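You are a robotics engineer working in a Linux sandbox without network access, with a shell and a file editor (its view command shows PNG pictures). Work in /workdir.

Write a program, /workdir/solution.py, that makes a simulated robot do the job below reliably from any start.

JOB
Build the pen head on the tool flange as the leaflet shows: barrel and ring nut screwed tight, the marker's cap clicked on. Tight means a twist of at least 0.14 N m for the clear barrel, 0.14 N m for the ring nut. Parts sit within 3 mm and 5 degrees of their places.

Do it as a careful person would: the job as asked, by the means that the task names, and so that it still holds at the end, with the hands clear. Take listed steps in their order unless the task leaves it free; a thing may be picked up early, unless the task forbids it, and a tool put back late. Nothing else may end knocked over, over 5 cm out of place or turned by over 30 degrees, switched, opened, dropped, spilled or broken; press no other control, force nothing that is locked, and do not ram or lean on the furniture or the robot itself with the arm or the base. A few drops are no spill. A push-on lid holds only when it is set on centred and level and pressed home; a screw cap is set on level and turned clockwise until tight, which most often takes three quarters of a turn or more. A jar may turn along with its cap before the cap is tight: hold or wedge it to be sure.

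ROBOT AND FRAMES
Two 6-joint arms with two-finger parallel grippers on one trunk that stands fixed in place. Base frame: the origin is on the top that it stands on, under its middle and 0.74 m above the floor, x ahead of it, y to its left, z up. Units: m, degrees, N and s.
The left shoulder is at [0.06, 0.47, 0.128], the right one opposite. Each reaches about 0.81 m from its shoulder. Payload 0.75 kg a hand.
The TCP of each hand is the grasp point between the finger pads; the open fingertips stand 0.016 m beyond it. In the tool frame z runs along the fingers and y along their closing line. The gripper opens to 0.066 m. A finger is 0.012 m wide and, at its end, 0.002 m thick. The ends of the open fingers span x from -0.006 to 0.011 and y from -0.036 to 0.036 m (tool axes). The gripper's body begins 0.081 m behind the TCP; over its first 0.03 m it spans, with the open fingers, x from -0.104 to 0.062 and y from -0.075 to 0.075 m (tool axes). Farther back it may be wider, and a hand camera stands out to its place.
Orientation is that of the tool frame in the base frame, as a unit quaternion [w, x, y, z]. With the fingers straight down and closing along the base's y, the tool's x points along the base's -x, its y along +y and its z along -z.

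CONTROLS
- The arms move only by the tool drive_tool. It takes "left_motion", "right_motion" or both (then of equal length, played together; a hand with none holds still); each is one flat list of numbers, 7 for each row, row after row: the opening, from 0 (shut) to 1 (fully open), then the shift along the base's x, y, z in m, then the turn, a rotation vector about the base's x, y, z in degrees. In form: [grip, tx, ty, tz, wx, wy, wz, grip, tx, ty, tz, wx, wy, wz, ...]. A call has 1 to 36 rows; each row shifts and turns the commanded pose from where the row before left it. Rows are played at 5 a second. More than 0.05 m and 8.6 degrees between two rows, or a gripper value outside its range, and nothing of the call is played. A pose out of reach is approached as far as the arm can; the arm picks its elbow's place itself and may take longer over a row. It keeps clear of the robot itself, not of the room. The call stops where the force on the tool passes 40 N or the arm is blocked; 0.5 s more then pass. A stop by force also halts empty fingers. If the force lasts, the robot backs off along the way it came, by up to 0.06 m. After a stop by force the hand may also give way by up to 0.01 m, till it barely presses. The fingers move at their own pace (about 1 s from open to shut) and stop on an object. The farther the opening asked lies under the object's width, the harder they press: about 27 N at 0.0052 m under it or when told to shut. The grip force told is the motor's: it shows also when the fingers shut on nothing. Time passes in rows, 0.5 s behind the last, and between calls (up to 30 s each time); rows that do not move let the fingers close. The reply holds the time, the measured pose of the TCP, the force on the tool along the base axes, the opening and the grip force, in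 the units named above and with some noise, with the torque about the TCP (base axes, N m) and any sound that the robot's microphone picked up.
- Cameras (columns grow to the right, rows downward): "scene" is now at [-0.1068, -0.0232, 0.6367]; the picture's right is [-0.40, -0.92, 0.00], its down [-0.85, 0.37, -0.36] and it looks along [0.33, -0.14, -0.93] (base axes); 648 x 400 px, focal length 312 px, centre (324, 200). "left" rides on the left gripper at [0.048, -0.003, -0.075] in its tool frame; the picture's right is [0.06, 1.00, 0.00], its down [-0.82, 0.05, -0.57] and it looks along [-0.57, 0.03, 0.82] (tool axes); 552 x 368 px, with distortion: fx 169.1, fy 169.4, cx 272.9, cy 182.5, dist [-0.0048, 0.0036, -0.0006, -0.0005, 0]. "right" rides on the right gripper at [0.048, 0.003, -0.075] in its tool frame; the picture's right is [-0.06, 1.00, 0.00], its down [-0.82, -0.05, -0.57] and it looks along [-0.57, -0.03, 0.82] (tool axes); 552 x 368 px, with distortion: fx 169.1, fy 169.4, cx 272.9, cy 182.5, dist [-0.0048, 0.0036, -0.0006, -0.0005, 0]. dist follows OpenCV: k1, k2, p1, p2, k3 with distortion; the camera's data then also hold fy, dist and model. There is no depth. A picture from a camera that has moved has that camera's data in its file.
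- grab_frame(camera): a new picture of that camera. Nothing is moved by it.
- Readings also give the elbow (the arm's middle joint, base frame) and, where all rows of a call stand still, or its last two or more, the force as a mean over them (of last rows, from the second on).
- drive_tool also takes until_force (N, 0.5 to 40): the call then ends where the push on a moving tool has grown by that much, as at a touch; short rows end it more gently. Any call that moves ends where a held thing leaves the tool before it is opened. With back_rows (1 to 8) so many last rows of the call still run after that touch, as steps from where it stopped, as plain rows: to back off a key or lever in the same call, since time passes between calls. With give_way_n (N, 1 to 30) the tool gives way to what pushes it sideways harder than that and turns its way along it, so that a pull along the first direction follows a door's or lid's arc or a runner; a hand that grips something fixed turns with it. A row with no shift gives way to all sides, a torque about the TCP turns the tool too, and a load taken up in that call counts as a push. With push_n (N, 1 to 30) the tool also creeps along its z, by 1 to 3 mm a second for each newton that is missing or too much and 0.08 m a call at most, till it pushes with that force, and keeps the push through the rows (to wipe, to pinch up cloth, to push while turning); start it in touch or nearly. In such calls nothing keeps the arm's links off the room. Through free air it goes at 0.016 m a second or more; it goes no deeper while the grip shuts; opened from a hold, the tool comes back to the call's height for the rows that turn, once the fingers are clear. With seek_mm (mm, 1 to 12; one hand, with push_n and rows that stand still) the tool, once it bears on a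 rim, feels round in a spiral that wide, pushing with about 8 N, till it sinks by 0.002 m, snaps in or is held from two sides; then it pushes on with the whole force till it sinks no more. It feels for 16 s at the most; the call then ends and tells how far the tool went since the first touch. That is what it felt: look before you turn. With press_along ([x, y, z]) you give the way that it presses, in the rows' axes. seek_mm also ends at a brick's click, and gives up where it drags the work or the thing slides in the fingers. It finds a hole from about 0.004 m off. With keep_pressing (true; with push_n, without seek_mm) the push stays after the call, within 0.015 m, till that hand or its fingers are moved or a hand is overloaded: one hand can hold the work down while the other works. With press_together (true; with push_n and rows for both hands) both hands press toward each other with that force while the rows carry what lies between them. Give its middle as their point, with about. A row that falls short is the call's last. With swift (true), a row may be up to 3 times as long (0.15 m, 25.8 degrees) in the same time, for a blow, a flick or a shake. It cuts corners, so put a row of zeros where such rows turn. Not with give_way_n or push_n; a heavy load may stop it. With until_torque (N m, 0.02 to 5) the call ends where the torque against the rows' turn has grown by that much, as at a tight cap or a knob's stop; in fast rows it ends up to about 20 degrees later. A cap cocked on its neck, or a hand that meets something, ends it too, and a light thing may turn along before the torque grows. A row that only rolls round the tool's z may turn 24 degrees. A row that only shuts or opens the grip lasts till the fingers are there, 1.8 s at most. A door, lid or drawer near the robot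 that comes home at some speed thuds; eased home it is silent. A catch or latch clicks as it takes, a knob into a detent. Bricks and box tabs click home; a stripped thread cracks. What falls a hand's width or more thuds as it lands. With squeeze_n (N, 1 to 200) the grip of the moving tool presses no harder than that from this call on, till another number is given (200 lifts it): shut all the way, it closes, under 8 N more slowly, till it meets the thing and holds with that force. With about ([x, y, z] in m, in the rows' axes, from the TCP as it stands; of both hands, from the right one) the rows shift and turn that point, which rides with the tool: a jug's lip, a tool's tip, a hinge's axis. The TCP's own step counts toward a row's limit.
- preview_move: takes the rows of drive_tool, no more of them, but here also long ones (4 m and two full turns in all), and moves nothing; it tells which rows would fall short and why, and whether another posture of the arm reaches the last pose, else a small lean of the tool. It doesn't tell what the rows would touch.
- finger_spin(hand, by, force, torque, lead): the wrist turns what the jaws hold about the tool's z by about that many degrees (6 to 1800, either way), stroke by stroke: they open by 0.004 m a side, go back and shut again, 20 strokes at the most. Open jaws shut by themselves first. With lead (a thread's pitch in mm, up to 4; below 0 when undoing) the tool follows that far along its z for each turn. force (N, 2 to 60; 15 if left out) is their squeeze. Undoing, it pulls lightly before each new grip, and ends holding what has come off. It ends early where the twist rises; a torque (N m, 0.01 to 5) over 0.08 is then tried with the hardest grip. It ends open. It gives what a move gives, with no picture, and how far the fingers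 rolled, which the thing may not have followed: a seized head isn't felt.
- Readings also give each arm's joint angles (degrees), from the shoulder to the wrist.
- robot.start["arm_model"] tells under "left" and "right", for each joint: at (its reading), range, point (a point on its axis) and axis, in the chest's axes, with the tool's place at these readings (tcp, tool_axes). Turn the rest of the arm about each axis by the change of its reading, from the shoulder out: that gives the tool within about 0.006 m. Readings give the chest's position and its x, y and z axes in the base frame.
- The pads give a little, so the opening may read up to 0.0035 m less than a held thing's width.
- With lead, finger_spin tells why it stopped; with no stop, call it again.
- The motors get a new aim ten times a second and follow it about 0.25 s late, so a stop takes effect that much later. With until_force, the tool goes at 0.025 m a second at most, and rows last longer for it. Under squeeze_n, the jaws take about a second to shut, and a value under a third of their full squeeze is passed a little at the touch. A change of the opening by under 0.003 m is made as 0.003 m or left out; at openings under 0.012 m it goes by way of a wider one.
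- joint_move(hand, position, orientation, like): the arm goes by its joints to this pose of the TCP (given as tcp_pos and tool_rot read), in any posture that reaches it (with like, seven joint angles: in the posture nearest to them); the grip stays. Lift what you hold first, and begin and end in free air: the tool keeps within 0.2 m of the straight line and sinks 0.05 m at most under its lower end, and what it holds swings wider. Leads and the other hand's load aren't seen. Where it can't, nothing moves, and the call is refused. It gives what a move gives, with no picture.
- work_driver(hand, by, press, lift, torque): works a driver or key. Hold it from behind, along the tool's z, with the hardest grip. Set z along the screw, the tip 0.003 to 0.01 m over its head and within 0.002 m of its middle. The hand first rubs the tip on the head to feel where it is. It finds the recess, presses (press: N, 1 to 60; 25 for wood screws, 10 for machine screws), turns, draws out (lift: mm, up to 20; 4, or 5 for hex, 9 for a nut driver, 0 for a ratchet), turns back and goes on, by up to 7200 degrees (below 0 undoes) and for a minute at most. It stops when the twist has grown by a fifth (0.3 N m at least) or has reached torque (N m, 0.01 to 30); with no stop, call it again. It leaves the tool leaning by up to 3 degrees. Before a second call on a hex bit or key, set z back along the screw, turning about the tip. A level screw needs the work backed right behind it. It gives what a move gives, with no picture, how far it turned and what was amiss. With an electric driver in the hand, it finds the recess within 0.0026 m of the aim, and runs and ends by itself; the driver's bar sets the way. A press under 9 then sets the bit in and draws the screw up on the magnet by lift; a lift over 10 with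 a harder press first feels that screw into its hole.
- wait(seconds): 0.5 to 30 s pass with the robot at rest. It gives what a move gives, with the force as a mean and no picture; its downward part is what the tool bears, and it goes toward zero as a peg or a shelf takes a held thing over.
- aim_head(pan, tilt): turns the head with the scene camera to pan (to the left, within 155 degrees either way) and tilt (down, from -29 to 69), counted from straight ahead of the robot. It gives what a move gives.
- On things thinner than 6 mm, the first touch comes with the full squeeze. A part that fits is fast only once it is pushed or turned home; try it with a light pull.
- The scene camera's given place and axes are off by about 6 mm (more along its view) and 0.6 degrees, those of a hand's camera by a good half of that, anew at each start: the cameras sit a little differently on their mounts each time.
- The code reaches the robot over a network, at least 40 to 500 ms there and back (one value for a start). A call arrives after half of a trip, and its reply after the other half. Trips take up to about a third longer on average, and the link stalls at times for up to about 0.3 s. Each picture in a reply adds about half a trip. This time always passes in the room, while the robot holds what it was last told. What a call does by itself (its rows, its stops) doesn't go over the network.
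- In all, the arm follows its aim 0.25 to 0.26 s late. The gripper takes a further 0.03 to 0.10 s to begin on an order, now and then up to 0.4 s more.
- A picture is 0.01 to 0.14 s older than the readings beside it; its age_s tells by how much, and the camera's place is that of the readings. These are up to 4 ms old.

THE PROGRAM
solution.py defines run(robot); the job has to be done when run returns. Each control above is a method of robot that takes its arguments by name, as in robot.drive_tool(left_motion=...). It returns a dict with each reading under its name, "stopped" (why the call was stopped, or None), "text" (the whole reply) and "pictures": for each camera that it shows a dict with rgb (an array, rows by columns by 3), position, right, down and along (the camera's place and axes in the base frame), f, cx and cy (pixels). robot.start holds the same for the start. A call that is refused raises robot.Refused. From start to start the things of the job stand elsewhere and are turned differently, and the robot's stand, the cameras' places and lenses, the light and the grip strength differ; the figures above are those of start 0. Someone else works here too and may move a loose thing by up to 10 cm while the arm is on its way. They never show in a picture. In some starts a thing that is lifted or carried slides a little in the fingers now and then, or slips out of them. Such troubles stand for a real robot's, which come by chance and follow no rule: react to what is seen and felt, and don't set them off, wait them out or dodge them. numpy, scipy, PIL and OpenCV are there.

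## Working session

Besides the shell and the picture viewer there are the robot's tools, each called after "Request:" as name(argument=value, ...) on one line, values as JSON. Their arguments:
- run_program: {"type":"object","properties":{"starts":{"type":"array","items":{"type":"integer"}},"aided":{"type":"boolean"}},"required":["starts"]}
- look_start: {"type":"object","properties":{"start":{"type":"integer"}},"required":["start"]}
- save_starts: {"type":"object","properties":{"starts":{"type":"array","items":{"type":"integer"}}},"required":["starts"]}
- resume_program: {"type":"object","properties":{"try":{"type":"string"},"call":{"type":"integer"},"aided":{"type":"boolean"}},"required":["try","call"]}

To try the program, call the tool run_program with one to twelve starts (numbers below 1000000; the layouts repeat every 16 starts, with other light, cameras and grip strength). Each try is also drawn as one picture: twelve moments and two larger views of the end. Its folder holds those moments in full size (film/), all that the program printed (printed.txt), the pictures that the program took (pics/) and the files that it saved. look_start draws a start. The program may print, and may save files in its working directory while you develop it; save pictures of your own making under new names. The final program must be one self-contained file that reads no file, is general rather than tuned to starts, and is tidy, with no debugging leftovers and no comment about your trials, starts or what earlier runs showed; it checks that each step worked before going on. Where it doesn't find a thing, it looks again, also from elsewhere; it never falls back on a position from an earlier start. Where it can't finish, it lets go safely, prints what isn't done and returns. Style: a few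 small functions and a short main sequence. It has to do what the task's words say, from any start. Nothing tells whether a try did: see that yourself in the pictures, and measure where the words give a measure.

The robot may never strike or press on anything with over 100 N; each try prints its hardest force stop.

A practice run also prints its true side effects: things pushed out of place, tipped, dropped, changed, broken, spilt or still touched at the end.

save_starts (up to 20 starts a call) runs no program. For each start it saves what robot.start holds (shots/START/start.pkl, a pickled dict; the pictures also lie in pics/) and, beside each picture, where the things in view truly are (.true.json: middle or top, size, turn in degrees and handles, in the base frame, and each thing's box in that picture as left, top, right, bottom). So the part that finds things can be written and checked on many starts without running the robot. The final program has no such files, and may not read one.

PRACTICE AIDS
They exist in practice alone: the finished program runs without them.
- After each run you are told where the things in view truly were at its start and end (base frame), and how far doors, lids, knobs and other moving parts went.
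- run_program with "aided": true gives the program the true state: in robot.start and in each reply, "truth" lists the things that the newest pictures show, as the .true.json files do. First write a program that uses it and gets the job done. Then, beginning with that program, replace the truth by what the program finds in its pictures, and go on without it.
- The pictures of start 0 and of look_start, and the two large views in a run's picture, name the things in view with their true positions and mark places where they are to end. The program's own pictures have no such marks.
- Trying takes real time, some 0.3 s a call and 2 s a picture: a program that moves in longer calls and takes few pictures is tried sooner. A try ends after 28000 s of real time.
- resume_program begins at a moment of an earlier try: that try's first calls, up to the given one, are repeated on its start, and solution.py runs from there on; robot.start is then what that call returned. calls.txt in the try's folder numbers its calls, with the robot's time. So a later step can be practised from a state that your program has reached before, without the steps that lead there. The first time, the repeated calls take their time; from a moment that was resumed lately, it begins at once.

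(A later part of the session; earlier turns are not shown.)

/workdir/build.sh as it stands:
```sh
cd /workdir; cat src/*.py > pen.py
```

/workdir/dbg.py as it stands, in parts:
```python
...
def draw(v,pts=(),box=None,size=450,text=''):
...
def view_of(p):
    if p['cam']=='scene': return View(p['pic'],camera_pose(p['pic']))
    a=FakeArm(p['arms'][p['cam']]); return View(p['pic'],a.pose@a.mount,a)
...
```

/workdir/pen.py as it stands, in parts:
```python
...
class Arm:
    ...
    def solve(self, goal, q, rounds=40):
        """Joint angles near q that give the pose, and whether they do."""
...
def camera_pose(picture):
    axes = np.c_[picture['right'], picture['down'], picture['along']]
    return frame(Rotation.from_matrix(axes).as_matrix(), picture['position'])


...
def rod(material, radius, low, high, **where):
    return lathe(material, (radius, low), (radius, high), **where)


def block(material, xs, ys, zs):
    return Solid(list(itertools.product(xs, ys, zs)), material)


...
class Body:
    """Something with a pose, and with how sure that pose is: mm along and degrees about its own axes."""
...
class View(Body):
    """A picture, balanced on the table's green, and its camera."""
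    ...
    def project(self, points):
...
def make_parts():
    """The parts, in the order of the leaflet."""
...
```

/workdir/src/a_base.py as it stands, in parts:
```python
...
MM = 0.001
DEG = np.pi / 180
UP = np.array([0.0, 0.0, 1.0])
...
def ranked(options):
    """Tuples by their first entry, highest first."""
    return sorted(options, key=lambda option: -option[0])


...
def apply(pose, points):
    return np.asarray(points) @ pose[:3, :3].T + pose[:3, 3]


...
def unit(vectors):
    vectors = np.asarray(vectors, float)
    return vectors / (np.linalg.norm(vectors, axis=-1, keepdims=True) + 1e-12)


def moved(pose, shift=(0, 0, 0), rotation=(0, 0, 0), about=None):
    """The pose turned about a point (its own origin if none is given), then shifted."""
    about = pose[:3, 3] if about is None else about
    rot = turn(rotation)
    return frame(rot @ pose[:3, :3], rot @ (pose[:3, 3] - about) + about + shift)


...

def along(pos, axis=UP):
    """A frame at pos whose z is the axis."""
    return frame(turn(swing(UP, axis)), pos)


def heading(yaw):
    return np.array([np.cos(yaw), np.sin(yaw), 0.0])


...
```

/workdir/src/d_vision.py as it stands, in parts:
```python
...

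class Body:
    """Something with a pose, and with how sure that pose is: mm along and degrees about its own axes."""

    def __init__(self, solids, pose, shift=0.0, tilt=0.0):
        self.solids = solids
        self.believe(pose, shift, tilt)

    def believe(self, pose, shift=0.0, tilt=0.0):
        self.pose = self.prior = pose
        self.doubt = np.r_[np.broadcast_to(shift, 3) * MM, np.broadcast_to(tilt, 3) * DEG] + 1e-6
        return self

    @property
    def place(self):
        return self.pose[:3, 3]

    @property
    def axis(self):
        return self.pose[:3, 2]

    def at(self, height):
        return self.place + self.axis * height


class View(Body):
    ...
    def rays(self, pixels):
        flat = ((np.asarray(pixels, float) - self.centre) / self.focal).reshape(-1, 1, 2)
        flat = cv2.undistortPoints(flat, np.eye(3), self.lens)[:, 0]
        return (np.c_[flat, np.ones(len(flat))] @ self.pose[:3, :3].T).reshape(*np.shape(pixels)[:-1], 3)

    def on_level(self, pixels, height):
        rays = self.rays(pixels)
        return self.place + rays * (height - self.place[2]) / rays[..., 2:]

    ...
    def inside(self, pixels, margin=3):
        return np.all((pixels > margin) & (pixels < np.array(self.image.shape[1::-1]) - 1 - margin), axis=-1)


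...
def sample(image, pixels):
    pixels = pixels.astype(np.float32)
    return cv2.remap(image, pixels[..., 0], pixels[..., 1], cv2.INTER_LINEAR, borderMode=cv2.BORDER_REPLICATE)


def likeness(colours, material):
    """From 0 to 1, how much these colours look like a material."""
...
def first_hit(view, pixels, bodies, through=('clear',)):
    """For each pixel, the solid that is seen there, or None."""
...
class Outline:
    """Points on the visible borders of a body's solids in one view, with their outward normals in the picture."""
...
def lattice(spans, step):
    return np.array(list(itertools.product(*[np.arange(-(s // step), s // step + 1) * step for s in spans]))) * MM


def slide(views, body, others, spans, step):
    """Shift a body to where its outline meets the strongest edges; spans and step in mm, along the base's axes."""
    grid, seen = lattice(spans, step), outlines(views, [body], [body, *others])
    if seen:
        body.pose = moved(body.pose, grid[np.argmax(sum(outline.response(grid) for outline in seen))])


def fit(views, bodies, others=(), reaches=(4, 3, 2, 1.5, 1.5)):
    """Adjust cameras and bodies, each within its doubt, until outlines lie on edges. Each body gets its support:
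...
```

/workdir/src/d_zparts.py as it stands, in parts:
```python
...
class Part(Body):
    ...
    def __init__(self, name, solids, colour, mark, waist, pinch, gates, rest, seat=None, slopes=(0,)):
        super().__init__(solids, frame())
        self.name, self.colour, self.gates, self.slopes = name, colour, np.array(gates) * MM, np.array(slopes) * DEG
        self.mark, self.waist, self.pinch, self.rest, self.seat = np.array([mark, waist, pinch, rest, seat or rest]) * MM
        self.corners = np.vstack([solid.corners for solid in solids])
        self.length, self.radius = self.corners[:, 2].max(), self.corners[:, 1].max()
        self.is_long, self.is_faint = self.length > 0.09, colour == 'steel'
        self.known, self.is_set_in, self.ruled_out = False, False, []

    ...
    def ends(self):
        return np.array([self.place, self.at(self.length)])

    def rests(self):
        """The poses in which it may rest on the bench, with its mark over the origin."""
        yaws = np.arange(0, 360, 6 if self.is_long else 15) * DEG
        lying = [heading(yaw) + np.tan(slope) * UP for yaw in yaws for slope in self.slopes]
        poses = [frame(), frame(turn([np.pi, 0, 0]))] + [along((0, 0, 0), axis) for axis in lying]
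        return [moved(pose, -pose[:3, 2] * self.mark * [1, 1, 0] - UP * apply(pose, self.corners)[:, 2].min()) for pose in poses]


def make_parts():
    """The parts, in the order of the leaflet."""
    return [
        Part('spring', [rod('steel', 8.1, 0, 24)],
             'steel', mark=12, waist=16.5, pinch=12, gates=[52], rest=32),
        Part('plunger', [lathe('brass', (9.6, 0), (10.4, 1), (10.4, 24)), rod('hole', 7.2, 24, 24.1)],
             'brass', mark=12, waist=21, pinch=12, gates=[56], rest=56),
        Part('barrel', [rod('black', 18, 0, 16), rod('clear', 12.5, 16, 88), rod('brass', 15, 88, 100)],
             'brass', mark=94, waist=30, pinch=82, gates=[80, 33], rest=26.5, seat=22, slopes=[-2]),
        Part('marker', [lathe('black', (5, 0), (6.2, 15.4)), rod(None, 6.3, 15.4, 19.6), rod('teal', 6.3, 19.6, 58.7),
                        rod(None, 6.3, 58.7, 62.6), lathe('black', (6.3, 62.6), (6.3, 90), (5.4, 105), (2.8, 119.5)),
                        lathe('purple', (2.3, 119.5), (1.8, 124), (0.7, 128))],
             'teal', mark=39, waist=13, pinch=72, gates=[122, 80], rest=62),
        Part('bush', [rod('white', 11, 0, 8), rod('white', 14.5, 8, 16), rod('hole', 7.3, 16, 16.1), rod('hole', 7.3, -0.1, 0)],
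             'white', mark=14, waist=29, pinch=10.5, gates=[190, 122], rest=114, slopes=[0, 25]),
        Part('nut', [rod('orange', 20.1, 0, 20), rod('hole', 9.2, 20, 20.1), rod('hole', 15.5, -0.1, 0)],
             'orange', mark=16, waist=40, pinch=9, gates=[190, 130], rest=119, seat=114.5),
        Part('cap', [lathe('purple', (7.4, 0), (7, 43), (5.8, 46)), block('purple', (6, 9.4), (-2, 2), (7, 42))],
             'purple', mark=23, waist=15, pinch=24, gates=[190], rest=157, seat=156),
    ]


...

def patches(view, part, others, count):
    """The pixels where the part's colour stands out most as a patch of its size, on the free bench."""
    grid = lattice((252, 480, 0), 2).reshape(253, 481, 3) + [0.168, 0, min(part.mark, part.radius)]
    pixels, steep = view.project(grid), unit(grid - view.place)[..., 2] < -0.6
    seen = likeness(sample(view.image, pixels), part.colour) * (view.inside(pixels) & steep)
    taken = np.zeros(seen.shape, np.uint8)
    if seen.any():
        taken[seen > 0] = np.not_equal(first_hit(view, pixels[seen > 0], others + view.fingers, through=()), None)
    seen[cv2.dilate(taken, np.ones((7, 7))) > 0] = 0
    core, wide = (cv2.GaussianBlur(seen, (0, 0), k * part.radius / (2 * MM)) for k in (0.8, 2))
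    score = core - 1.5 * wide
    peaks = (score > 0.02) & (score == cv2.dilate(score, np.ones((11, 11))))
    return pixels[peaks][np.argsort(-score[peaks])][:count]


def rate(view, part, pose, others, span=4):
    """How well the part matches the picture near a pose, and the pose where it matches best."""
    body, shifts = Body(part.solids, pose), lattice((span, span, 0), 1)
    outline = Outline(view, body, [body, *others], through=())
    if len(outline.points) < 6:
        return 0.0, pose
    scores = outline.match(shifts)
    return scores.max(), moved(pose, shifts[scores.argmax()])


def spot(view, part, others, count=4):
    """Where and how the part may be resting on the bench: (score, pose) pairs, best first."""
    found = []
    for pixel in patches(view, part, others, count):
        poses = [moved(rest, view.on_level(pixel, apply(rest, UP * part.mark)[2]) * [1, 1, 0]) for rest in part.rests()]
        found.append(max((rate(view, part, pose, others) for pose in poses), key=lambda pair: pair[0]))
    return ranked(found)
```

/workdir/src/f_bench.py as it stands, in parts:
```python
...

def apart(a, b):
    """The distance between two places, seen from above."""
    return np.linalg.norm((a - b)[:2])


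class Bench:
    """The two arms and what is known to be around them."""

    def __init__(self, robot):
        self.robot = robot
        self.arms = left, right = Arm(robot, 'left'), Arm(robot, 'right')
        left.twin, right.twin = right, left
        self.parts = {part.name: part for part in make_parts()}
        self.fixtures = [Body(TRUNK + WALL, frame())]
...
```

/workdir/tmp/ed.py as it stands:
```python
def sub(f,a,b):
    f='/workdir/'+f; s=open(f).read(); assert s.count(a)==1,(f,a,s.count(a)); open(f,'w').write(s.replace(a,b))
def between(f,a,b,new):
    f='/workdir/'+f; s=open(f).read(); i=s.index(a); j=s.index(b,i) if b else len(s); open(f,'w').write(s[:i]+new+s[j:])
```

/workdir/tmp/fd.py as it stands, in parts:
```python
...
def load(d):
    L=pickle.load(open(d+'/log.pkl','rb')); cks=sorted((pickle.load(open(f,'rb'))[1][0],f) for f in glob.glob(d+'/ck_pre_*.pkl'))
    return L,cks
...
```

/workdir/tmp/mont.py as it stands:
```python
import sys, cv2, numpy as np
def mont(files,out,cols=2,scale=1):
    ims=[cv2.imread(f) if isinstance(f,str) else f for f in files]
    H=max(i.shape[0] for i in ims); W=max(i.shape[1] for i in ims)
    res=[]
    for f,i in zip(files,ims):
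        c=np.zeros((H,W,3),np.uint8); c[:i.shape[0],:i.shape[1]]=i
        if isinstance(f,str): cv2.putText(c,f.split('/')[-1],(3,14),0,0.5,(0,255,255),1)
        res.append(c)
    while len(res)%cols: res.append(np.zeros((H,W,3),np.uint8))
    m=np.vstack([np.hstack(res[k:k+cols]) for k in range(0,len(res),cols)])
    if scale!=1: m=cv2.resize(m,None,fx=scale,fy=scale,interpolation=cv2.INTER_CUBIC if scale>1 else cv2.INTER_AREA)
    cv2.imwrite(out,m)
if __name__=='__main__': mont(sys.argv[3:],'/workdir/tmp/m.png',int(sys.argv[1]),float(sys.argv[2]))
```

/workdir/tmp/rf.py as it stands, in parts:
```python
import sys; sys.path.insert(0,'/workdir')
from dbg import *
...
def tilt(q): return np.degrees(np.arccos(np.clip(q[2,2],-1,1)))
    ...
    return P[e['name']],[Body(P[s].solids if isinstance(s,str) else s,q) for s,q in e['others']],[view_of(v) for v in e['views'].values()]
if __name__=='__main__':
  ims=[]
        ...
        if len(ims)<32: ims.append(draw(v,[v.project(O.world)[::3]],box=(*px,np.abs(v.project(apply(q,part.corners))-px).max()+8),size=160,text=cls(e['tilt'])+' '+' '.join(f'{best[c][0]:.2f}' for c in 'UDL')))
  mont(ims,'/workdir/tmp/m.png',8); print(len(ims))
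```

Request:
run_program(starts=[16,17,18,19,20,21,22,23], aided=true)

```text
start 16: the program ran to its end; ended at 513 s after 330 calls; force stops 0; side effects: none; picture: runs/029_start16/film.png
truly, at the start (base frame, m): long spring middle [0.098, 0.143, 0.012], turned 157.0 degrees; brass plunger middle [-0.004, 0.174, 0.012], turned -79.0 degrees; purple ink marker middle [0.147, -0.2, 0.068], turned -90.0 degrees; guide bush middle [0.03, -0.221, 0.008], turned 104.0 degrees; clear barrel middle [0.185, -0.08, 0.017], turned -49.0 degrees; ring nut middle [0.013, -0.129, 0.01], turned 75.0 degrees; purple marker cap middle [0.148, -0.26, 0.057], turned -90.0 degrees; leaflet middle [0.342, -0.027, 0.133], turned -91.0 degrees
truly, at the end (base frame, m): long spring middle [-0.008, 0.286, 0.012], turned 150.0 degrees; brass plunger middle [0.054, 0.016, 0.012], turned -107.0 degrees; purple ink marker middle [0.04, -0.184, 0.007], turned -92.0 degrees; guide bush middle [-0.027, -0.285, 0.008], turned -161.0 degrees; clear barrel middle [-0.067, -0.124, 0.016], turned -64.0 degrees; ring nut middle [0.198, -0.025, 0.01], turned -36.0 degrees; purple marker cap middle [0.112, -0.352, 0.007], turned 1.0 degrees; leaflet middle [0.342, -0.027, 0.133], turned -91.0 degrees
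truly, parts that move: light switch rocker turns from -7 (shut) to 7 (open) degrees: 7 at the start, 7 to 7 on the way, 7 at the end

start 17: the program ran to its end; ended at 499 s after 330 calls; force stops 0; side effects: ph marker/cap on the floor; ph nut is still touched; picture: runs/029_start17/film.png
truly, at the start (base frame, m): long spring middle [0.079, -0.071, 0.012], turned -80.0 degrees; brass plunger middle [0.139, 0.134, 0.012], turned 120.0 degrees; purple ink marker middle [0.147, -0.15, 0.068], turned -90.0 degrees; guide bush middle [0.005, -0.121, 0.008], turned 152.0 degrees; clear barrel middle [0.18, -0.063, 0.017], turned 93.0 degrees; ring nut middle [0.181, -0.323, 0.01], turned 21.0 degrees; purple marker cap middle [0.148, -0.21, 0.057], turned -90.0 degrees; leaflet middle [0.345, 0.057, 0.133], turned -91.0 degrees
truly, at the end (base frame, m): long spring middle [0.211, 0.083, 0.008], turned 89.0 degrees; brass plunger middle [0.037, 0.182, 0.011], turned 97.0 degrees; purple ink marker middle [0.143, -0.313, 0.007], turned 127.0 degrees; guide bush middle [-0.038, -0.19, 0.008], turned 148.0 degrees; clear barrel middle [-0.057, -0.414, 0.016], turned -111.0 degrees; ring nut middle [0.114, -0.362, 0.02], turned 111.0 degrees; leaflet middle [0.345, 0.057, 0.133], turned -91.0 degrees
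truly, parts that move: light switch rocker turns from -7 (shut) to 7 (open) degrees: 7 at the start, 7 to 7 on the way, 7 at the end

start 18: the program ran to its end; ended at 396 s after 304 calls; force stops 0; side effects: ph spring on the floor; picture: runs/029_start18/film.png
truly, at the start (base frame, m): long spring middle [0.076, 0.318, 0.012], turned 145.0 degrees; brass plunger middle [0.147, 0.22, 0.012], turned -133.0 degrees; purple ink marker middle [0.147, -0.2, 0.068], turned -90.0 degrees; guide bush middle [0.068, -0.232, 0.008], turned -48.0 degrees; clear barrel middle [0.072, 0.184, 0.017], turned 60.0 degrees; ring nut middle [-0.007, -0.216, 0.01], turned -52.0 degrees; purple marker cap middle [0.148, -0.26, 0.057], turned -90.0 degrees; leaflet middle [0.31, -0.043, 0.133], turned -95.0 degrees
truly, at the end (base frame, m): purple ink marker middle [0.083, -0.088, 0.007], turned 85.0 degrees; guide bush middle [0.044, 0.122, 0.008], turned 166.0 degrees; clear barrel middle [0.149, 0.194, 0.017], turned 19.0 degrees; ring nut middle [-0.041, -0.151, 0.01], turned -125.0 degrees; purple marker cap middle [-0.049, -0.24, 0.007], turned -56.0 degrees; leaflet middle [0.31, -0.043, 0.133], turned -95.0 degrees
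truly, parts that move: light switch rocker turns from -7 (shut) to 7 (open) degrees: 7 at the start, 7 to 7 on the way, 7 at the end

start 19: the program ran to its end; ended at 393 s after 290 calls; force stops 0; side effects: ph marker on the floor; picture: runs/029_start19/film.png
truly, at the start (base frame, m): long spring middle [0.165, 0.144, 0.012], turned -50.0 degrees; brass plunger middle [0.074, 0.177, 0.012], turned -16.0 degrees; purple ink marker middle [0.147, -0.2, 0.068], turned -90.0 degrees; guide bush middle [0.16, -0.13, 0.008], turned -134.0 degrees; clear barrel middle [0.057, -0.162, 0.017], turned -147.0 degrees; ring nut middle [-0.033, -0.19, 0.01], turned 11.0 degrees; purple marker cap middle [0.148, -0.26, 0.057], turned -90.0 degrees; leaflet middle [0.338, -0.03, 0.133], turned -90.0 degrees
truly, at the end (base frame, m): long spring middle [0.165, 0.144, 0.012], turned -50.0 degrees; brass plunger middle [0.141, -0.078, 0.022], turned 34.0 degrees; guide bush middle [-0.009, -0.186, 0.008], turned 54.0 degrees; clear barrel middle [0.061, -0.336, 0.016], turned -138.0 degrees; ring nut middle [0.123, 0.13, 0.01], turned 93.0 degrees; purple marker cap middle [0.037, -0.096, 0.007], turned 84.0 degrees; leaflet middle [0.338, -0.03, 0.133], turned -90.0 degrees
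truly, parts that move: light switch rocker turns from -7 (shut) to 7 (open) degrees: 7 at the start, 7 to 7 on the way, 7 at the end

start 20: the program ran to its end; ended at 404 s after 307 calls; force stops 0; side effects: none; picture: runs/029_start20/film.png
truly, at the start (base frame, m): long spring middle [0.086, -0.136, 0.012], turned 104.0 degrees; brass plunger middle [0.139, 0.176, 0.012], turned 139.0 degrees; purple ink marker middle [0.147, -0.2, 0.068], turned -90.0 degrees; guide bush middle [0.062, -0.274, 0.008], turned -143.0 degrees; clear barrel middle [0.046, 0.136, 0.017], turned -32.0 degrees; ring nut middle [0.064, -0.189, 0.01], turned 105.0 degrees; purple marker cap middle [0.148, -0.26, 0.057], turned -90.0 degrees; leaflet middle [0.293, 0.011, 0.133], turned -85.0 degrees
truly, at the end (base frame, m): long spring middle [0.081, -0.171, 0.008], turned -112.0 degrees; brass plunger middle [0.215, 0.252, 0.011], turned -81.0 degrees; purple ink marker middle [-0.011, -0.252, 0.007], turned -75.0 degrees; guide bush middle [0.152, -0.095, 0.008], turned -175.0 degrees; clear barrel middle [0.046, 0.136, 0.017], turned -32.0 degrees; ring nut middle [0.169, 0.043, 0.01], turned -80.0 degrees; purple marker cap middle [0.101, -0.189, 0.007], turned -68.0 degrees; leaflet middle [0.293, 0.011, 0.133], turned -85.0 degrees
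truly, parts that move: light switch rocker turns from -7 (shut) to 7 (open) degrees: 7 at the start, 7 to 7 on the way, 7 at the end

start 21: the program ran to its end; ended at 486 s after 315 calls; force stops 0; side effects: ph bush on the floor; picture: runs/029_start21/film.png
truly, at the start (base frame, m): long spring middle [0.192, 0.109, 0.012], turned -17.0 degrees; brass plunger middle [0.039, 0.226, 0.012], turned 16.0 degrees; purple ink marker middle [0.147, -0.2, 0.068], turned -90.0 degrees; guide bush middle [0.198, -0.008, 0.008], turned -20.0 degrees; clear barrel middle [0.168, -0.094, 0.017], turned 17.0 degrees; ring nut middle [0.035, -0.188, 0.01], turned -69.0 degrees; purple marker cap middle [0.148, -0.26, 0.057], turned -90.0 degrees; leaflet middle [0.336, -0.04, 0.133], turned -91.0 degrees
truly, at the end (base frame, m): long spring middle [0.169, 0.161, 0.008], turned -105.0 degrees; brass plunger middle [0.036, 0.276, 0.011], turned 4.0 degrees; purple ink marker middle [0.059, -0.24, 0.007], turned -66.0 degrees; clear barrel middle [0.121, -0.306, 0.017], turned 53.0 degrees; ring nut middle [0.217, -0.042, 0.01], turned 86.0 degrees; purple marker cap middle [0.092, -0.171, 0.007], turned 20.0 degrees; leaflet middle [0.336, -0.04, 0.133], turned -91.0 degrees
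truly, parts that move: light switch rocker turns from -7 (shut) to 7 (open) degrees: 7 at the start, 7 to 7 on the way, 7 at the end

start 22: the program ran to its end; ended at 509 s after 303 calls; force stops 0; side effects: none; picture: runs/029_start22/film.png
truly, at the start (base frame, m): long spring middle [0.054, 0.278, 0.012], turned 118.0 degrees; brass plunger middle [-0.056, 0.161, 0.012], turned 116.0 degrees; purple ink marker middle [0.147, -0.15, 0.068], turned -90.0 degrees; guide bush middle [0.013, -0.188, 0.008], turned -97.0 degrees; clear barrel middle [0.105, 0.093, 0.017], turned -8.0 degrees; ring nut middle [-0.014, -0.103, 0.01], turned -130.0 degrees; purple marker cap middle [0.148, -0.21, 0.057], turned -90.0 degrees; leaflet middle [0.312, -0.103, 0.133], turned -92.0 degrees
truly, at the end (base frame, m): long spring middle [0.235, 0.134, 0.008], turned -147.0 degrees; brass plunger middle [-0.056, 0.161, 0.012], turned 116.0 degrees; purple ink marker middle [0.029, -0.088, 0.007], turned -31.0 degrees; guide bush middle [0.138, -0.047, 0.012], turned 164.0 degrees; clear barrel middle [0.053, 0.27, 0.017], turned -150.0 degrees; ring nut middle [-0.077, -0.09, 0.01], turned -37.0 degrees; purple marker cap middle [0.078, -0.154, 0.007], turned -108.0 degrees; leaflet middle [0.312, -0.103, 0.133], turned -92.0 degrees
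truly, parts that move: light switch rocker turns from -7 (shut) to 7 (open) degrees: 7 at the start, 7 to 7 on the way, 7 at the end

start 23: the program ran to its end; ended at 558 s after 333 calls; force stops 0; side effects: none; picture: runs/029_start23/film.png
truly, at the start (base frame, m): long spring middle [0.19, -0.111, 0.012], turned 101.0 degrees; brass plunger middle [-0.045, -0.203, 0.012], turned -53.0 degrees; purple ink marker middle [0.147, -0.2, 0.068], turned -90.0 degrees; guide bush middle [0.164, 0.051, 0.008], turned 138.0 degrees; clear barrel middle [0.036, 0.162, 0.017], turned -52.0 degrees; ring nut middle [0.003, -0.125, 0.01], turned 60.0 degrees; purple marker cap middle [0.148, -0.26, 0.057], turned -90.0 degrees; leaflet middle [0.323, -0.016, 0.133], turned -90.0 degrees
truly, at the end (base frame, m): long spring middle [0.185, 0.008, 0.008], turned 46.0 degrees; brass plunger middle [0.037, -0.257, 0.011], turned 122.0 degrees; purple ink marker middle [0.087, -0.168, 0.007], turned 123.0 degrees; guide bush middle [0.204, 0.172, 0.008], turned 58.0 degrees; clear barrel middle [0.089, 0.198, 0.016], turned 151.0 degrees; ring nut middle [-0.01, -0.255, 0.01], turned -81.0 degrees; purple marker cap middle [0.167, -0.159, 0.011], turned 84.0 degrees; leaflet middle [0.323, -0.016, 0.133], turned -90.0 degrees
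truly, parts that move: light switch rocker turns from -7 (shut) to 7 (open) degrees: 7 at the start, 7 to 7 on the way, 7 at the end
```

```bash
cd /workdir; grep -h "PRINT\|CRASH\|Error\|LOST" runs/029*/out.txt | cut -c1-100; cat > tmp/sv.py <<'E'
import sys; sys.path.insert(0,'/workdir')
from dbg import *
from rf import cls,tilt
def samples(*names):
    for f in sorted(glob.glob('/workdir/runs/*/samples.pkl')):
        for e in pickle.load(open(f,'rb')):
            if not names or e['name'] in names:
                P={p.name:p for p in pen.make_parts()}; part=P[e['name']]; part.pose=e['guess']; e['id']=f.split('/')[3].replace('_start','_')
                s=e['scene']; e['sv']=View(s['pic'],camera_pose(s['pic'])@e['mount'])
                yield e,part,[Body(P[s].solids if isinstance(s,str) else s,q) for s,q in e['others']],[view_of(v) for v in e['views'].values()]
if __name__=='__main__':
    ims=[]
    for e,part,others,views in samples(*sys.argv[1:]):
        for v in [e['sv'],*views]:
            px=v.project(e['centre']); h=(part.length/2+0.016)*v.focal[0]/np.linalg.norm(e['centre']-v.place)
            ims.append(draw(v,[],box=(*px,h),size=106,text=f"{e['id'][4:]} t{e['tilt']}" if v is e['sv'] else ''))
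    mont(ims,'/workdir/tmp/m.png',12)
E
cd tmp; python3 sv.py spring bush nut cap
```

```text
[91] PRINT the bush is not where it was seen
[61] LOST spring
[71] LOST marker
[285] PRINT the spring is not where it was seen
[292] PRINT the barrel is not where it was seen
[101] PRINT the plunger slipped out of the fingers
[151] LOST bush
[298] PRINT the plunger is not where it was seen
```

View /workdir/tmp/m.png

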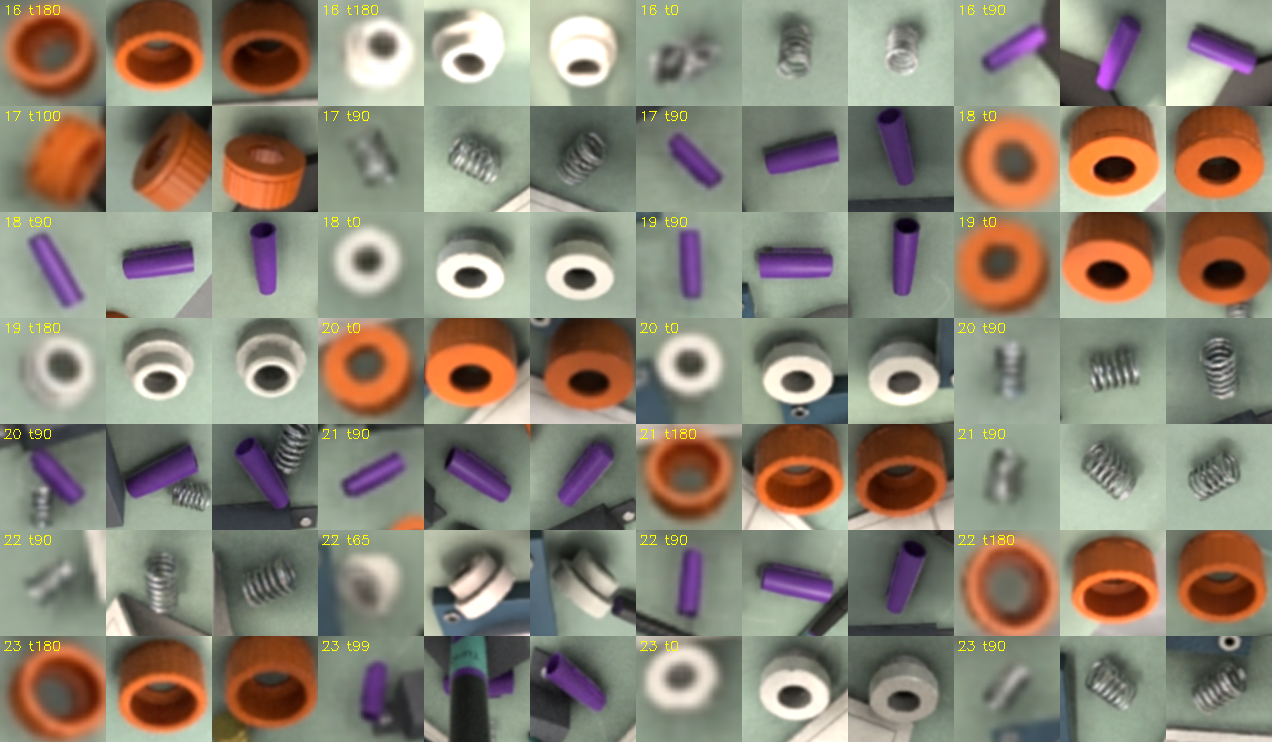

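```bash
cd /workdir; python3 - <<'E'
import sys; sys.path.insert(0,'tmp')
from ed import *
f='src/d_zparts.py'
sub(f,"block('purple', (6, 9.4), (-2, 2), (7, 42))],","block('purple', (6, 9.4), (-2, 2), (7, 42)),\n                     rod('hole', 6, -0.1, 0)],")
sub(f,"self.known, self.is_set_in, self.ruled_out = False, False, []","self.known, self.is_set_in, self.is_upset, self.ruled_out = False, False, False, []")
between(f,"def patches(","def rate(",'''def patches(view, part, others, count):
    """The pixels where the part's colour stands out most as a patch of its size, away from things of like colour."""
    grid = lattice((260, 480, 0), 2).reshape(261, 481, 3) + [0.165, 0, min(part.mark, part.radius)]
    pixels, steep = view.project(grid), unit(grid - view.place)[..., 2] < -0.5
    seen = likeness(sample(view.image, pixels), part.colour) * (view.inside(pixels) & steep)
    taken = np.zeros(seen.shape, np.uint8)
    if seen.any():
        alike = LOOKALIKES.get(part.colour, (part.colour, 'white'))
        hits = first_hit(view, pixels[seen > 0], others + view.fingers, through=())
        taken[seen > 0] = [hit is not None and hit.material in alike for hit in hits]
    seen[cv2.dilate(taken, np.ones((7, 7))) > 0] = 0
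    core, wide = (cv2.GaussianBlur(seen, (0, 0), k * part.radius / (2 * MM)) for k in (0.8, 2))
    score = core - 1.5 * wide
    peaks = (score > 0.02) & (score == cv2.dilate(score, np.ones((11, 11))))
    return pixels[peaks][np.argsort(-score[peaks])][:count]


''')
between(f,"def spot(",None,'''def spot(view, part, others, count):
    """Where and how the part may be resting on the bench or on something flat: (score, pose) pairs, best first."""
    found = []
    for pixel in patches(view, part, others, count):
        under = first_hit(view, pixel[None], others)[0]
        floor = 0 if under is None or under.corners[:, 2].max() > 0.041 else under.corners[:, 2].max()
        poses = [moved(rest, view.on_level(pixel, floor + apply(rest, UP * part.mark)[2]) * [1, 1, 0] + UP * floor)
                 for rest in part.rests()]
        found.append(ranked(rate(view, part, pose, others) for pose in poses)[0])
    return ranked(found)


def crossing(views, pixels):
    """The point nearest to the rays through one pixel of each view, and how far it is from them."""
    across = [np.eye(3) - np.outer(ray, ray) for ray in (unit(view.rays([pixel])[0]) for view, pixel in zip(views, pixels))]
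    point = np.linalg.solve(sum(across), sum(plane @ view.place for plane, view in zip(across, views)))
    return point, np.linalg.norm(across[0] @ (point - views[0].place))


def identify(views, part, others):
    """How a part rests, be it on or against something, from pictures taken from two sides: a score and a pose."""
    def rated(pose, bonus=0.0):
        return bonus + np.mean([rate(view, part, pose, others)[0] for view in views]), pose

    def pointing(axis):
        pose = along(mark - unit(axis) * part.mark, axis)
        return moved(pose, UP * max(-apply(pose, part.corners)[:, 2].min(), 0))

    crossings = [crossing(views, pixels) for pixels in itertools.product(*[patches(view, part, others, 3) for view in views])]
    marks = [(-apart(point, part.at(part.mark)) - 10 * gap, point) for point, gap in crossings if gap < 8 * MM and point[2] > -5 * MM]
    if not marks:
        return 0.0, part.pose
    mark = ranked(marks)[0][1]
    free = ranked(rated(pointing(heading(2.4 * k) + UP * np.tan(np.arcsin(k / 60)))) for k in range(-59, 60))
    for step in (8 * DEG, 4 * DEG):
        free = ranked(rated(pointing(apply(pose, (x, y, 1)) - pose[:3, 3])) for _, pose in free[:3]
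                      for x, y in itertools.product((-step, 0, step), repeat=2))
    flat = [moved(rest, mark * [1, 1, 0]) for rest in part.rests() if abs(apply(rest, UP * part.mark)[2] - mark[2]) < 8 * MM]
    return ranked([free[0], *[rated(pose, 0.08) for pose in flat]])[0]
''')
sub('src/d_vision.py',"""

class Body:""","""
GREYS = (None, 'white', 'metal', 'steel', 'black', 'clear', 'hole')
LOOKALIKES = {'white': GREYS, 'steel': GREYS, 'teal': ('blue', 'white')}


class Body:""")
s=open('src/f_bench.py').read(); i=s.index('def apart('); j=s.index('class Bench'); fn=s[i:j]
open('src/f_bench.py','w').write(s[:i]+s[j:]); sub('src/a_base.py','def along(',fn+'def along(')
E
sh build.sh; cat > tmp/id.py <<'E'
from sv import *
import time
ims=[]
for e,part,others,views in samples(*sys.argv[1:]):
    t0=time.time(); R=spot(e['sv'],part,others,8); err=[apart(apply(q,UP*part.length/2),e['centre'])*1000 for s,q in R]
    good=[i for i,x in enumerate(err) if x<12+part.length*300]; bad=[s for i,(s,q) in enumerate(R) if i not in good]
    sc=(f"r{good[0]} {R[good[0]][0]:.2f}" if good else 'MISS   ')+f"/{max(bad,default=0):.2f}"
    if good: part.pose=R[good[0]][1]
    s,q=identify(views,part,others); part.pose=q; t1=tilt(q)
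    slide(views,part,others,(4,4,2),1); fit(views,[part.believe(part.pose,2,(4,4,0))],others); d=(part.at(part.length/2)-e['centre'])*1000
    tt=tilt(part.pose); dt=min(abs(tt-e['tilt']),abs(180-tt-e['tilt']) if part.name=='spring' else 999)
    print(f"{e['id'][4:]} {part.name[:4]} t{e['tilt']:<3} {sc} | {s:.2f} t{t1:.0f}>{tt:.0f} s{part.support:.2f} d{d.round()} {time.time()-t0:.0f}s",'!!' if dt>12 or np.abs(d).max()>5 else '')
    for v in views:
        px=v.project(e['centre']); h=(part.length/2+0.016)*v.focal[0]/np.linalg.norm(e['centre']-v.place)
        ims.append(draw(v,[v.project(Outline(v,part,[part,*others],through=()).world)[::3],v.project(part.ends[1:])],box=(*px,h),size=106,text=f"{e['id'][4:]} t{e['tilt']}"))
mont(ims,'/workdir/tmp/m.png',12)
E
cd tmp; python3 id.py
```

```text
16 mark t90  r0 0.97/0.00 | 0.65 t90>90 s0.91 d[ 2. -1. -2.] 4s 
16 plun t0   r0 0.40/0.00 | 1.24 t0>1 s0.58 d[-1. -1. -4.] 3s 
16 barr t93  MISS   /0.00 | 0.00 t0>4 s0.04 d[ 4.  2. 32.] 0s !!
16 nut t180 r0 1.32/0.00 | 1.08 t180>177 s0.77 d[ 0.  0. -3.] 3s 
16 bush t180 r0 1.18/0.75 | 1.27 t180>177 s0.74 d[ 3. -2. -2.] 4s 
16 spri t0   r0 0.84/0.54 | 0.72 t0>9 s0.57 d[ 2.  0. -4.] 3s 
16 cap t90  r0 0.75/0.00 | 0.50 t90>89 s0.40 d[  1. -13.  -1.] 3s !!
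17 nut t100 r0 0.81/0.00 | 0.70 t90>87 s0.44 d[-8. -3. -2.] 3s !!
17 spri t90  r0 0.58/0.53 | 0.53 t90>87 s0.39 d[ 1. -3. -2.] 3s 
17 cap t90  r0 0.71/0.00 | 0.58 t90>90 s0.42 d[ 2. -0.  0.] 3s 
17 barr t92  r0 0.59/-0.03 | 0.07 t123>126 s0.37 d[ 77. -14.  28.] 4s !!
17 mark t90  r0 1.07/0.00 | 1.23 t90>90 s0.78 d[-5. -1. -2.] 4s !!
17 plun t90  r0 1.07/0.39 | 0.75 t90>91 s0.74 d[ 1.  2. -1.] 3s 
18 mark t90  r0 0.54/0.00 | 0.74 t94>90 s0.73 d[-0. -1. -0.] 5s 
18 nut t0   r0 1.30/0.00 | 1.17 t0>0 s0.81 d[ 0. -0. -2.] 3s 
18 barr t92  r0 1.54/-0.33 | 0.95 t92>93 s0.65 d[-0.  0. -3.] 5s 
18 plun t90  MISS   /0.85 | 0.00 t0>0 s0.00 d[4. 0. 1.] 1s !!
18 cap t90  r0 0.78/0.00 | 0.78 t100>94 s0.43 d[-5. -3.  6.] 3s !!
18 bush t0   r0 1.53/0.57 | 1.22 t0>2 s0.45 d[-3.  0. -1.] 5s 
19 cap t90  r0 0.83/0.00 | 0.62 t102>97 s0.47 d[ 4. -2.  2.] 3s 
19 nut t0   r0 1.55/0.00 | 1.07 t0>2 s0.79 d[-2.  2. -1.] 3s 
19 plun t92  r0 1.11/0.00 | 1.21 t85>89 s0.53 d[ 2. -2. -0.] 2s 
19 barr t92  r0 0.88/-0.38 | 0.18 t103>102 s0.30 d[-6. -4. 23.] 3s !!
19 bush t180 r0 1.35/0.49 | 1.25 t180>180 s0.45 d[-0. -2. -0.] 5s 
20 mark t90  r0 0.42/0.00 | 0.48 t90>91 s0.65 d[ 4.  4. -8.] 4s !!
20 nut t0   r0 1.27/0.00 | 1.18 t0>2 s0.65 d[-4.  1. -1.] 3s 
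20 plun t90  r0 1.24/0.68 | 0.80 t90>85 s0.52 d[-5.  6. -3.] 3s !!
20 bush t0   r0 1.53/0.87 | 1.27 t0>2 s0.59 d[-0.  1. -1.] 5s 
20 spri t90  r0 0.46/0.43 | 0.48 t90>89 s0.48 d[ 0.  0. -1.] 3s 
20 cap t90  r0 0.72/0.00 | 0.54 t89>89 s0.49 d[-6. -2. -2.] 3s !!
21 cap t90  r0 0.75/0.00 | 0.45 t80>83 s0.48 d[-3. -3.  4.] 3s 
21 barr t92  r0 1.41/-0.12 | 0.43 t85>89 s0.49 d[-2.  0. -4.] 3s 
21 nut t180 r0 1.26/0.00 | 1.13 t180>179 s0.74 d[-2. -0. -1.] 3s 
21 spri t90  r1 0.55/0.59 | 0.40 t90>88 s0.42 d[-3.  2. -1.] 3s 
21 mark t90  r0 0.82/0.00 | 0.37 t90>91 s0.43 d[-35. -15.  -2.] 4s !!
22 spri t90  r0 0.62/0.43 | 0.48 t90>93 s0.31 d[4. 4. 2.] 4s 
22 mark t90  r0 0.40/0.00 | 0.97 t92>91 s0.88 d[-1.  0. -1.] 4s 
22 bush t65  r0 1.02/0.00 | 0.77 t65>64 s0.51 d[-0. -1.  0.] 3s 
22 cap t90  r0 0.79/0.00 | 0.55 t103>94 s0.49 d[-3.  1.  3.] 3s 
22 barr t92  r0 1.61/0.28 | 0.51 t86>93 s0.57 d[ 1.  1. -2.] 3s 
22 nut t180 MISS   /0.39 | 0.44 t33>33 s0.30 d[-8. -1.  7.] 3s !!
23 barr t92  r0 0.81/0.00 | 0.83 t92>92 s0.67 d[ 2.  0. -3.] 4s 
23 plun t90  r0 0.88/0.49 | 0.97 t90>89 s0.85 d[-4.  1. -2.] 3s 
23 nut t180 r0 1.34/0.00 | 0.63 t13>1 s0.73 d[-3.  2. -2.] 3s !!
23 cap t99  r0 0.94/0.00 | 0.57 t90>88 s0.61 d[-12.   4.   0.] 3s !!
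23 bush t0   r0 1.50/0.28 | 1.08 t0>2 s0.65 d[-1.  1. -2.] 5s 
23 mark t90  r0 0.57/0.00 | 0.39 t90>91 s0.65 d[-42. -25.  -2.] 4s !!
23 spri t90  r0 0.68/0.60 | 0.49 t90>89 s0.47 d[-0. -0. -1.] 3s 
```

View /workdir/tmp/m.png

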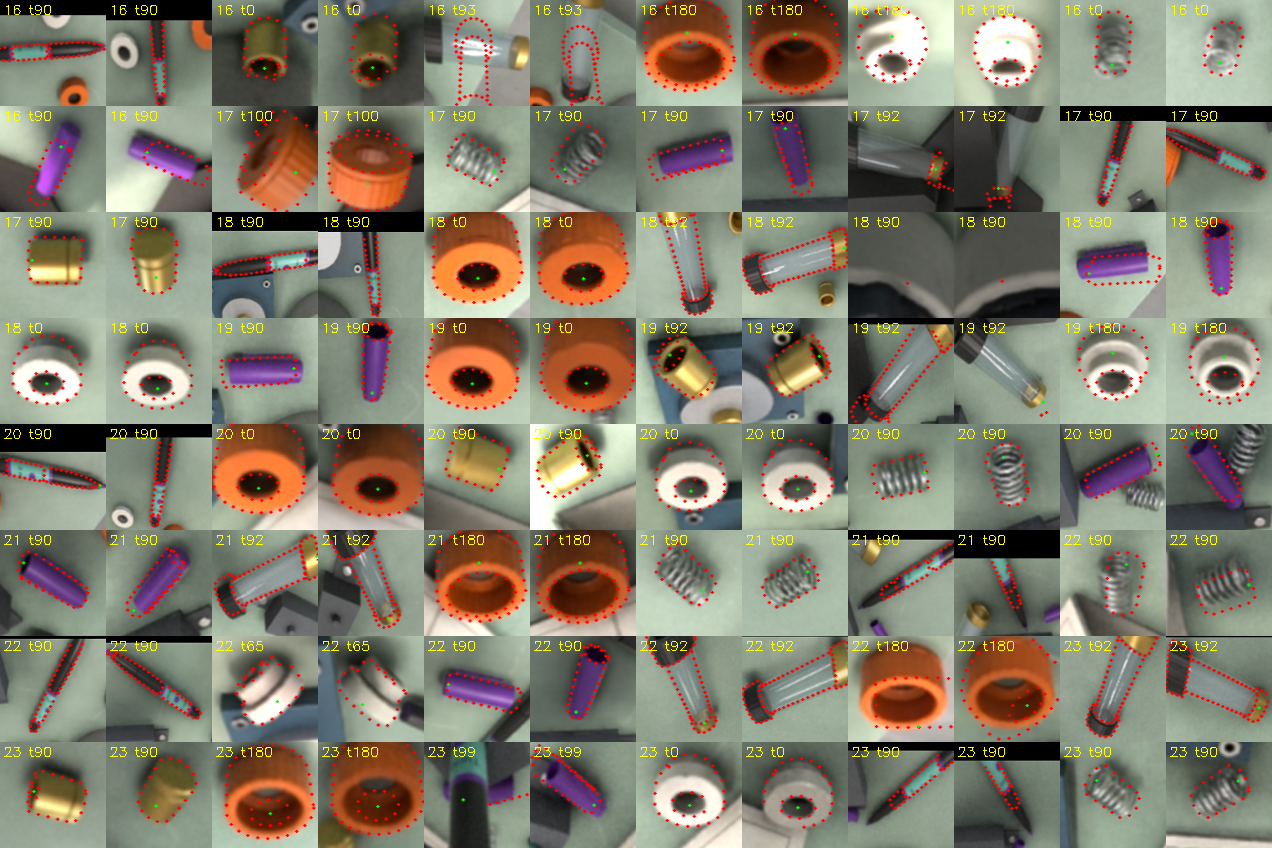

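```bash
cd /workdir; python3 - <<'E'
import sys; sys.path.insert(0,'tmp')
from ed import *
f='src/d_zparts.py'
sub(f,"""    grid = lattice((260, 480, 0), 2).reshape(261, 481, 3) + [0.165, 0, min(part.mark, part.radius)]
""","""    grid = lattice((260, 480, 0), 2).reshape(261, 481, 3) + [0.168 - 0.04 * part.is_long, 0, min(part.mark, part.radius)]
""")
sub(f,"k * part.radius / (2 * MM)","k * part.patch / (2 * MM)")
sub(f,"""        self.is_long, self.is_faint""","""        self.patch = max(np.ptp(solid.corners, axis=0).max() for solid in solids if solid.material == colour) * 0.4
        self.is_long, self.is_faint""")
between(f,"def crossing(",None,'''def crossing(views, points):
    """Where the rays from each view through its own point come nearest to one another, and how near."""
    across = [np.eye(3) - np.outer(ray, ray) for ray in unit([point - view.place for view, point in zip(views, points)])]
    middle = np.linalg.solve(sum(across), sum(plane @ point for plane, point in zip(across, points)))
    return middle, 2 * np.linalg.norm(across[0] @ (middle - points[0]))


def identify(views, part, others):
    """How a part rests, be it on or against something, from pictures taken from two sides: a score and a pose."""
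    def rated(pose):
        scores, poses = zip(*[rate(view, part, pose, others, 6) for view in views])
        mark, gap = crossing(views, [apply(each, UP * part.mark) for each in poses])
        pose = moved(pose, mark - apply(pose, UP * part.mark))
        return np.mean(scores) - 20 * max(gap - 3 * MM, 0) - 20 * max(-part.lowest(pose) - 3 * MM, 0), pose

    def pointing(mark, axis):
        return rated(along(mark - unit(axis) * part.mark, axis))

    seen = [[view.on_level(pixel, 0) for pixel in patches(view, part, others, 3)] for view in views]
    crossings = [crossing(views, points) for points in itertools.product(*seen)]
    marks = ranked((-apart(mark, part.at(part.mark)) - 3 * gap, mark) for mark, gap in crossings if gap < 15 * MM)
    if not marks:
        return 0.0, part.pose
    free = ranked(pointing(marks[0][1], heading(2.4 * k) + UP * np.tan(np.arcsin(k / 80))) for k in range(-79, 80))
    for step in (8 * DEG, 4 * DEG):
        free = ranked(pointing(apply(pose, UP * part.mark), pose[:3, :3] @ (x, y, 1)) for _, pose in free[:4]
                      for x, y in itertools.product((-step, 0, step), repeat=2))
    flat = [rated(moved(rest, apply(free[0][1], UP * part.mark) * [1, 1, 0])) for rest in part.rests()]
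    flat = [(score + 0.08, moved(pose, -UP * part.lowest(pose))) for score, pose in flat if part.lowest(pose) < 5 * MM]
    return ranked([free[0], *flat])[0]
''')
sub(f,"""    def rests(self):""","""    def lowest(self, pose):
        return apply(pose, self.corners)[:, 2].min()

    def rests(self):""")
sub(f,"UP * apply(pose, self.corners)[:, 2].min()) for","UP * self.lowest(pose)) for")
E
sh build.sh; cd tmp; sed -i "s/    print(f\"{e\['id'\]\[4:\]}/    if dt>12 or np.abs(d).max()>5 or s<0.5 or 'r0' not in sc or os.environ.get('V'): print(f\"{e['id'][4:]}/" id.py; python3 id.py
```

```text
17 nut t100 r0 0.82/0.50 | 0.70 t90>87 s0.43 d[-8. -3. -2.] 5s !!
17 barr t92  r0 0.59/0.21 | 0.36 t92>95 s0.33 d[ 78. -20.  -2.] 7s !!
17 mark t90  r0 0.86/0.00 | 1.37 t91>90 s0.78 d[-5. -1. -2.] 6s !!
18 plun t90  MISS   /0.85 | 0.00 t0>0 s0.00 d[4. 0. 1.] 1s !!
19 barr t92  r0 0.89/-0.36 | 0.36 t92>96 s0.78 d[ 4. -0. -2.] 5s 
20 mark t90  r0 0.73/0.00 | 1.15 t89>92 s0.64 d[ 1.  2. -7.] 6s !!
20 plun t90  r0 1.24/0.64 | 0.86 t94>87 s0.51 d[-5.  6. -3.] 4s !!
21 spri t90  r1 0.55/0.59 | 0.37 t90>83 s0.53 d[-3.  2. -1.] 4s 
22 spri t90  r0 0.62/0.53 | 0.47 t90>92 s0.30 d[ 1.  1. -2.] 5s 
23 mark t90  r0 0.79/0.00 | 0.75 t88>90 s0.79 d[-44. -27.  -2.] 6s !!
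23 spri t90  r0 0.68/0.60 | 0.49 t90>88 s0.37 d[-2. -1. -2.] 4s 
```

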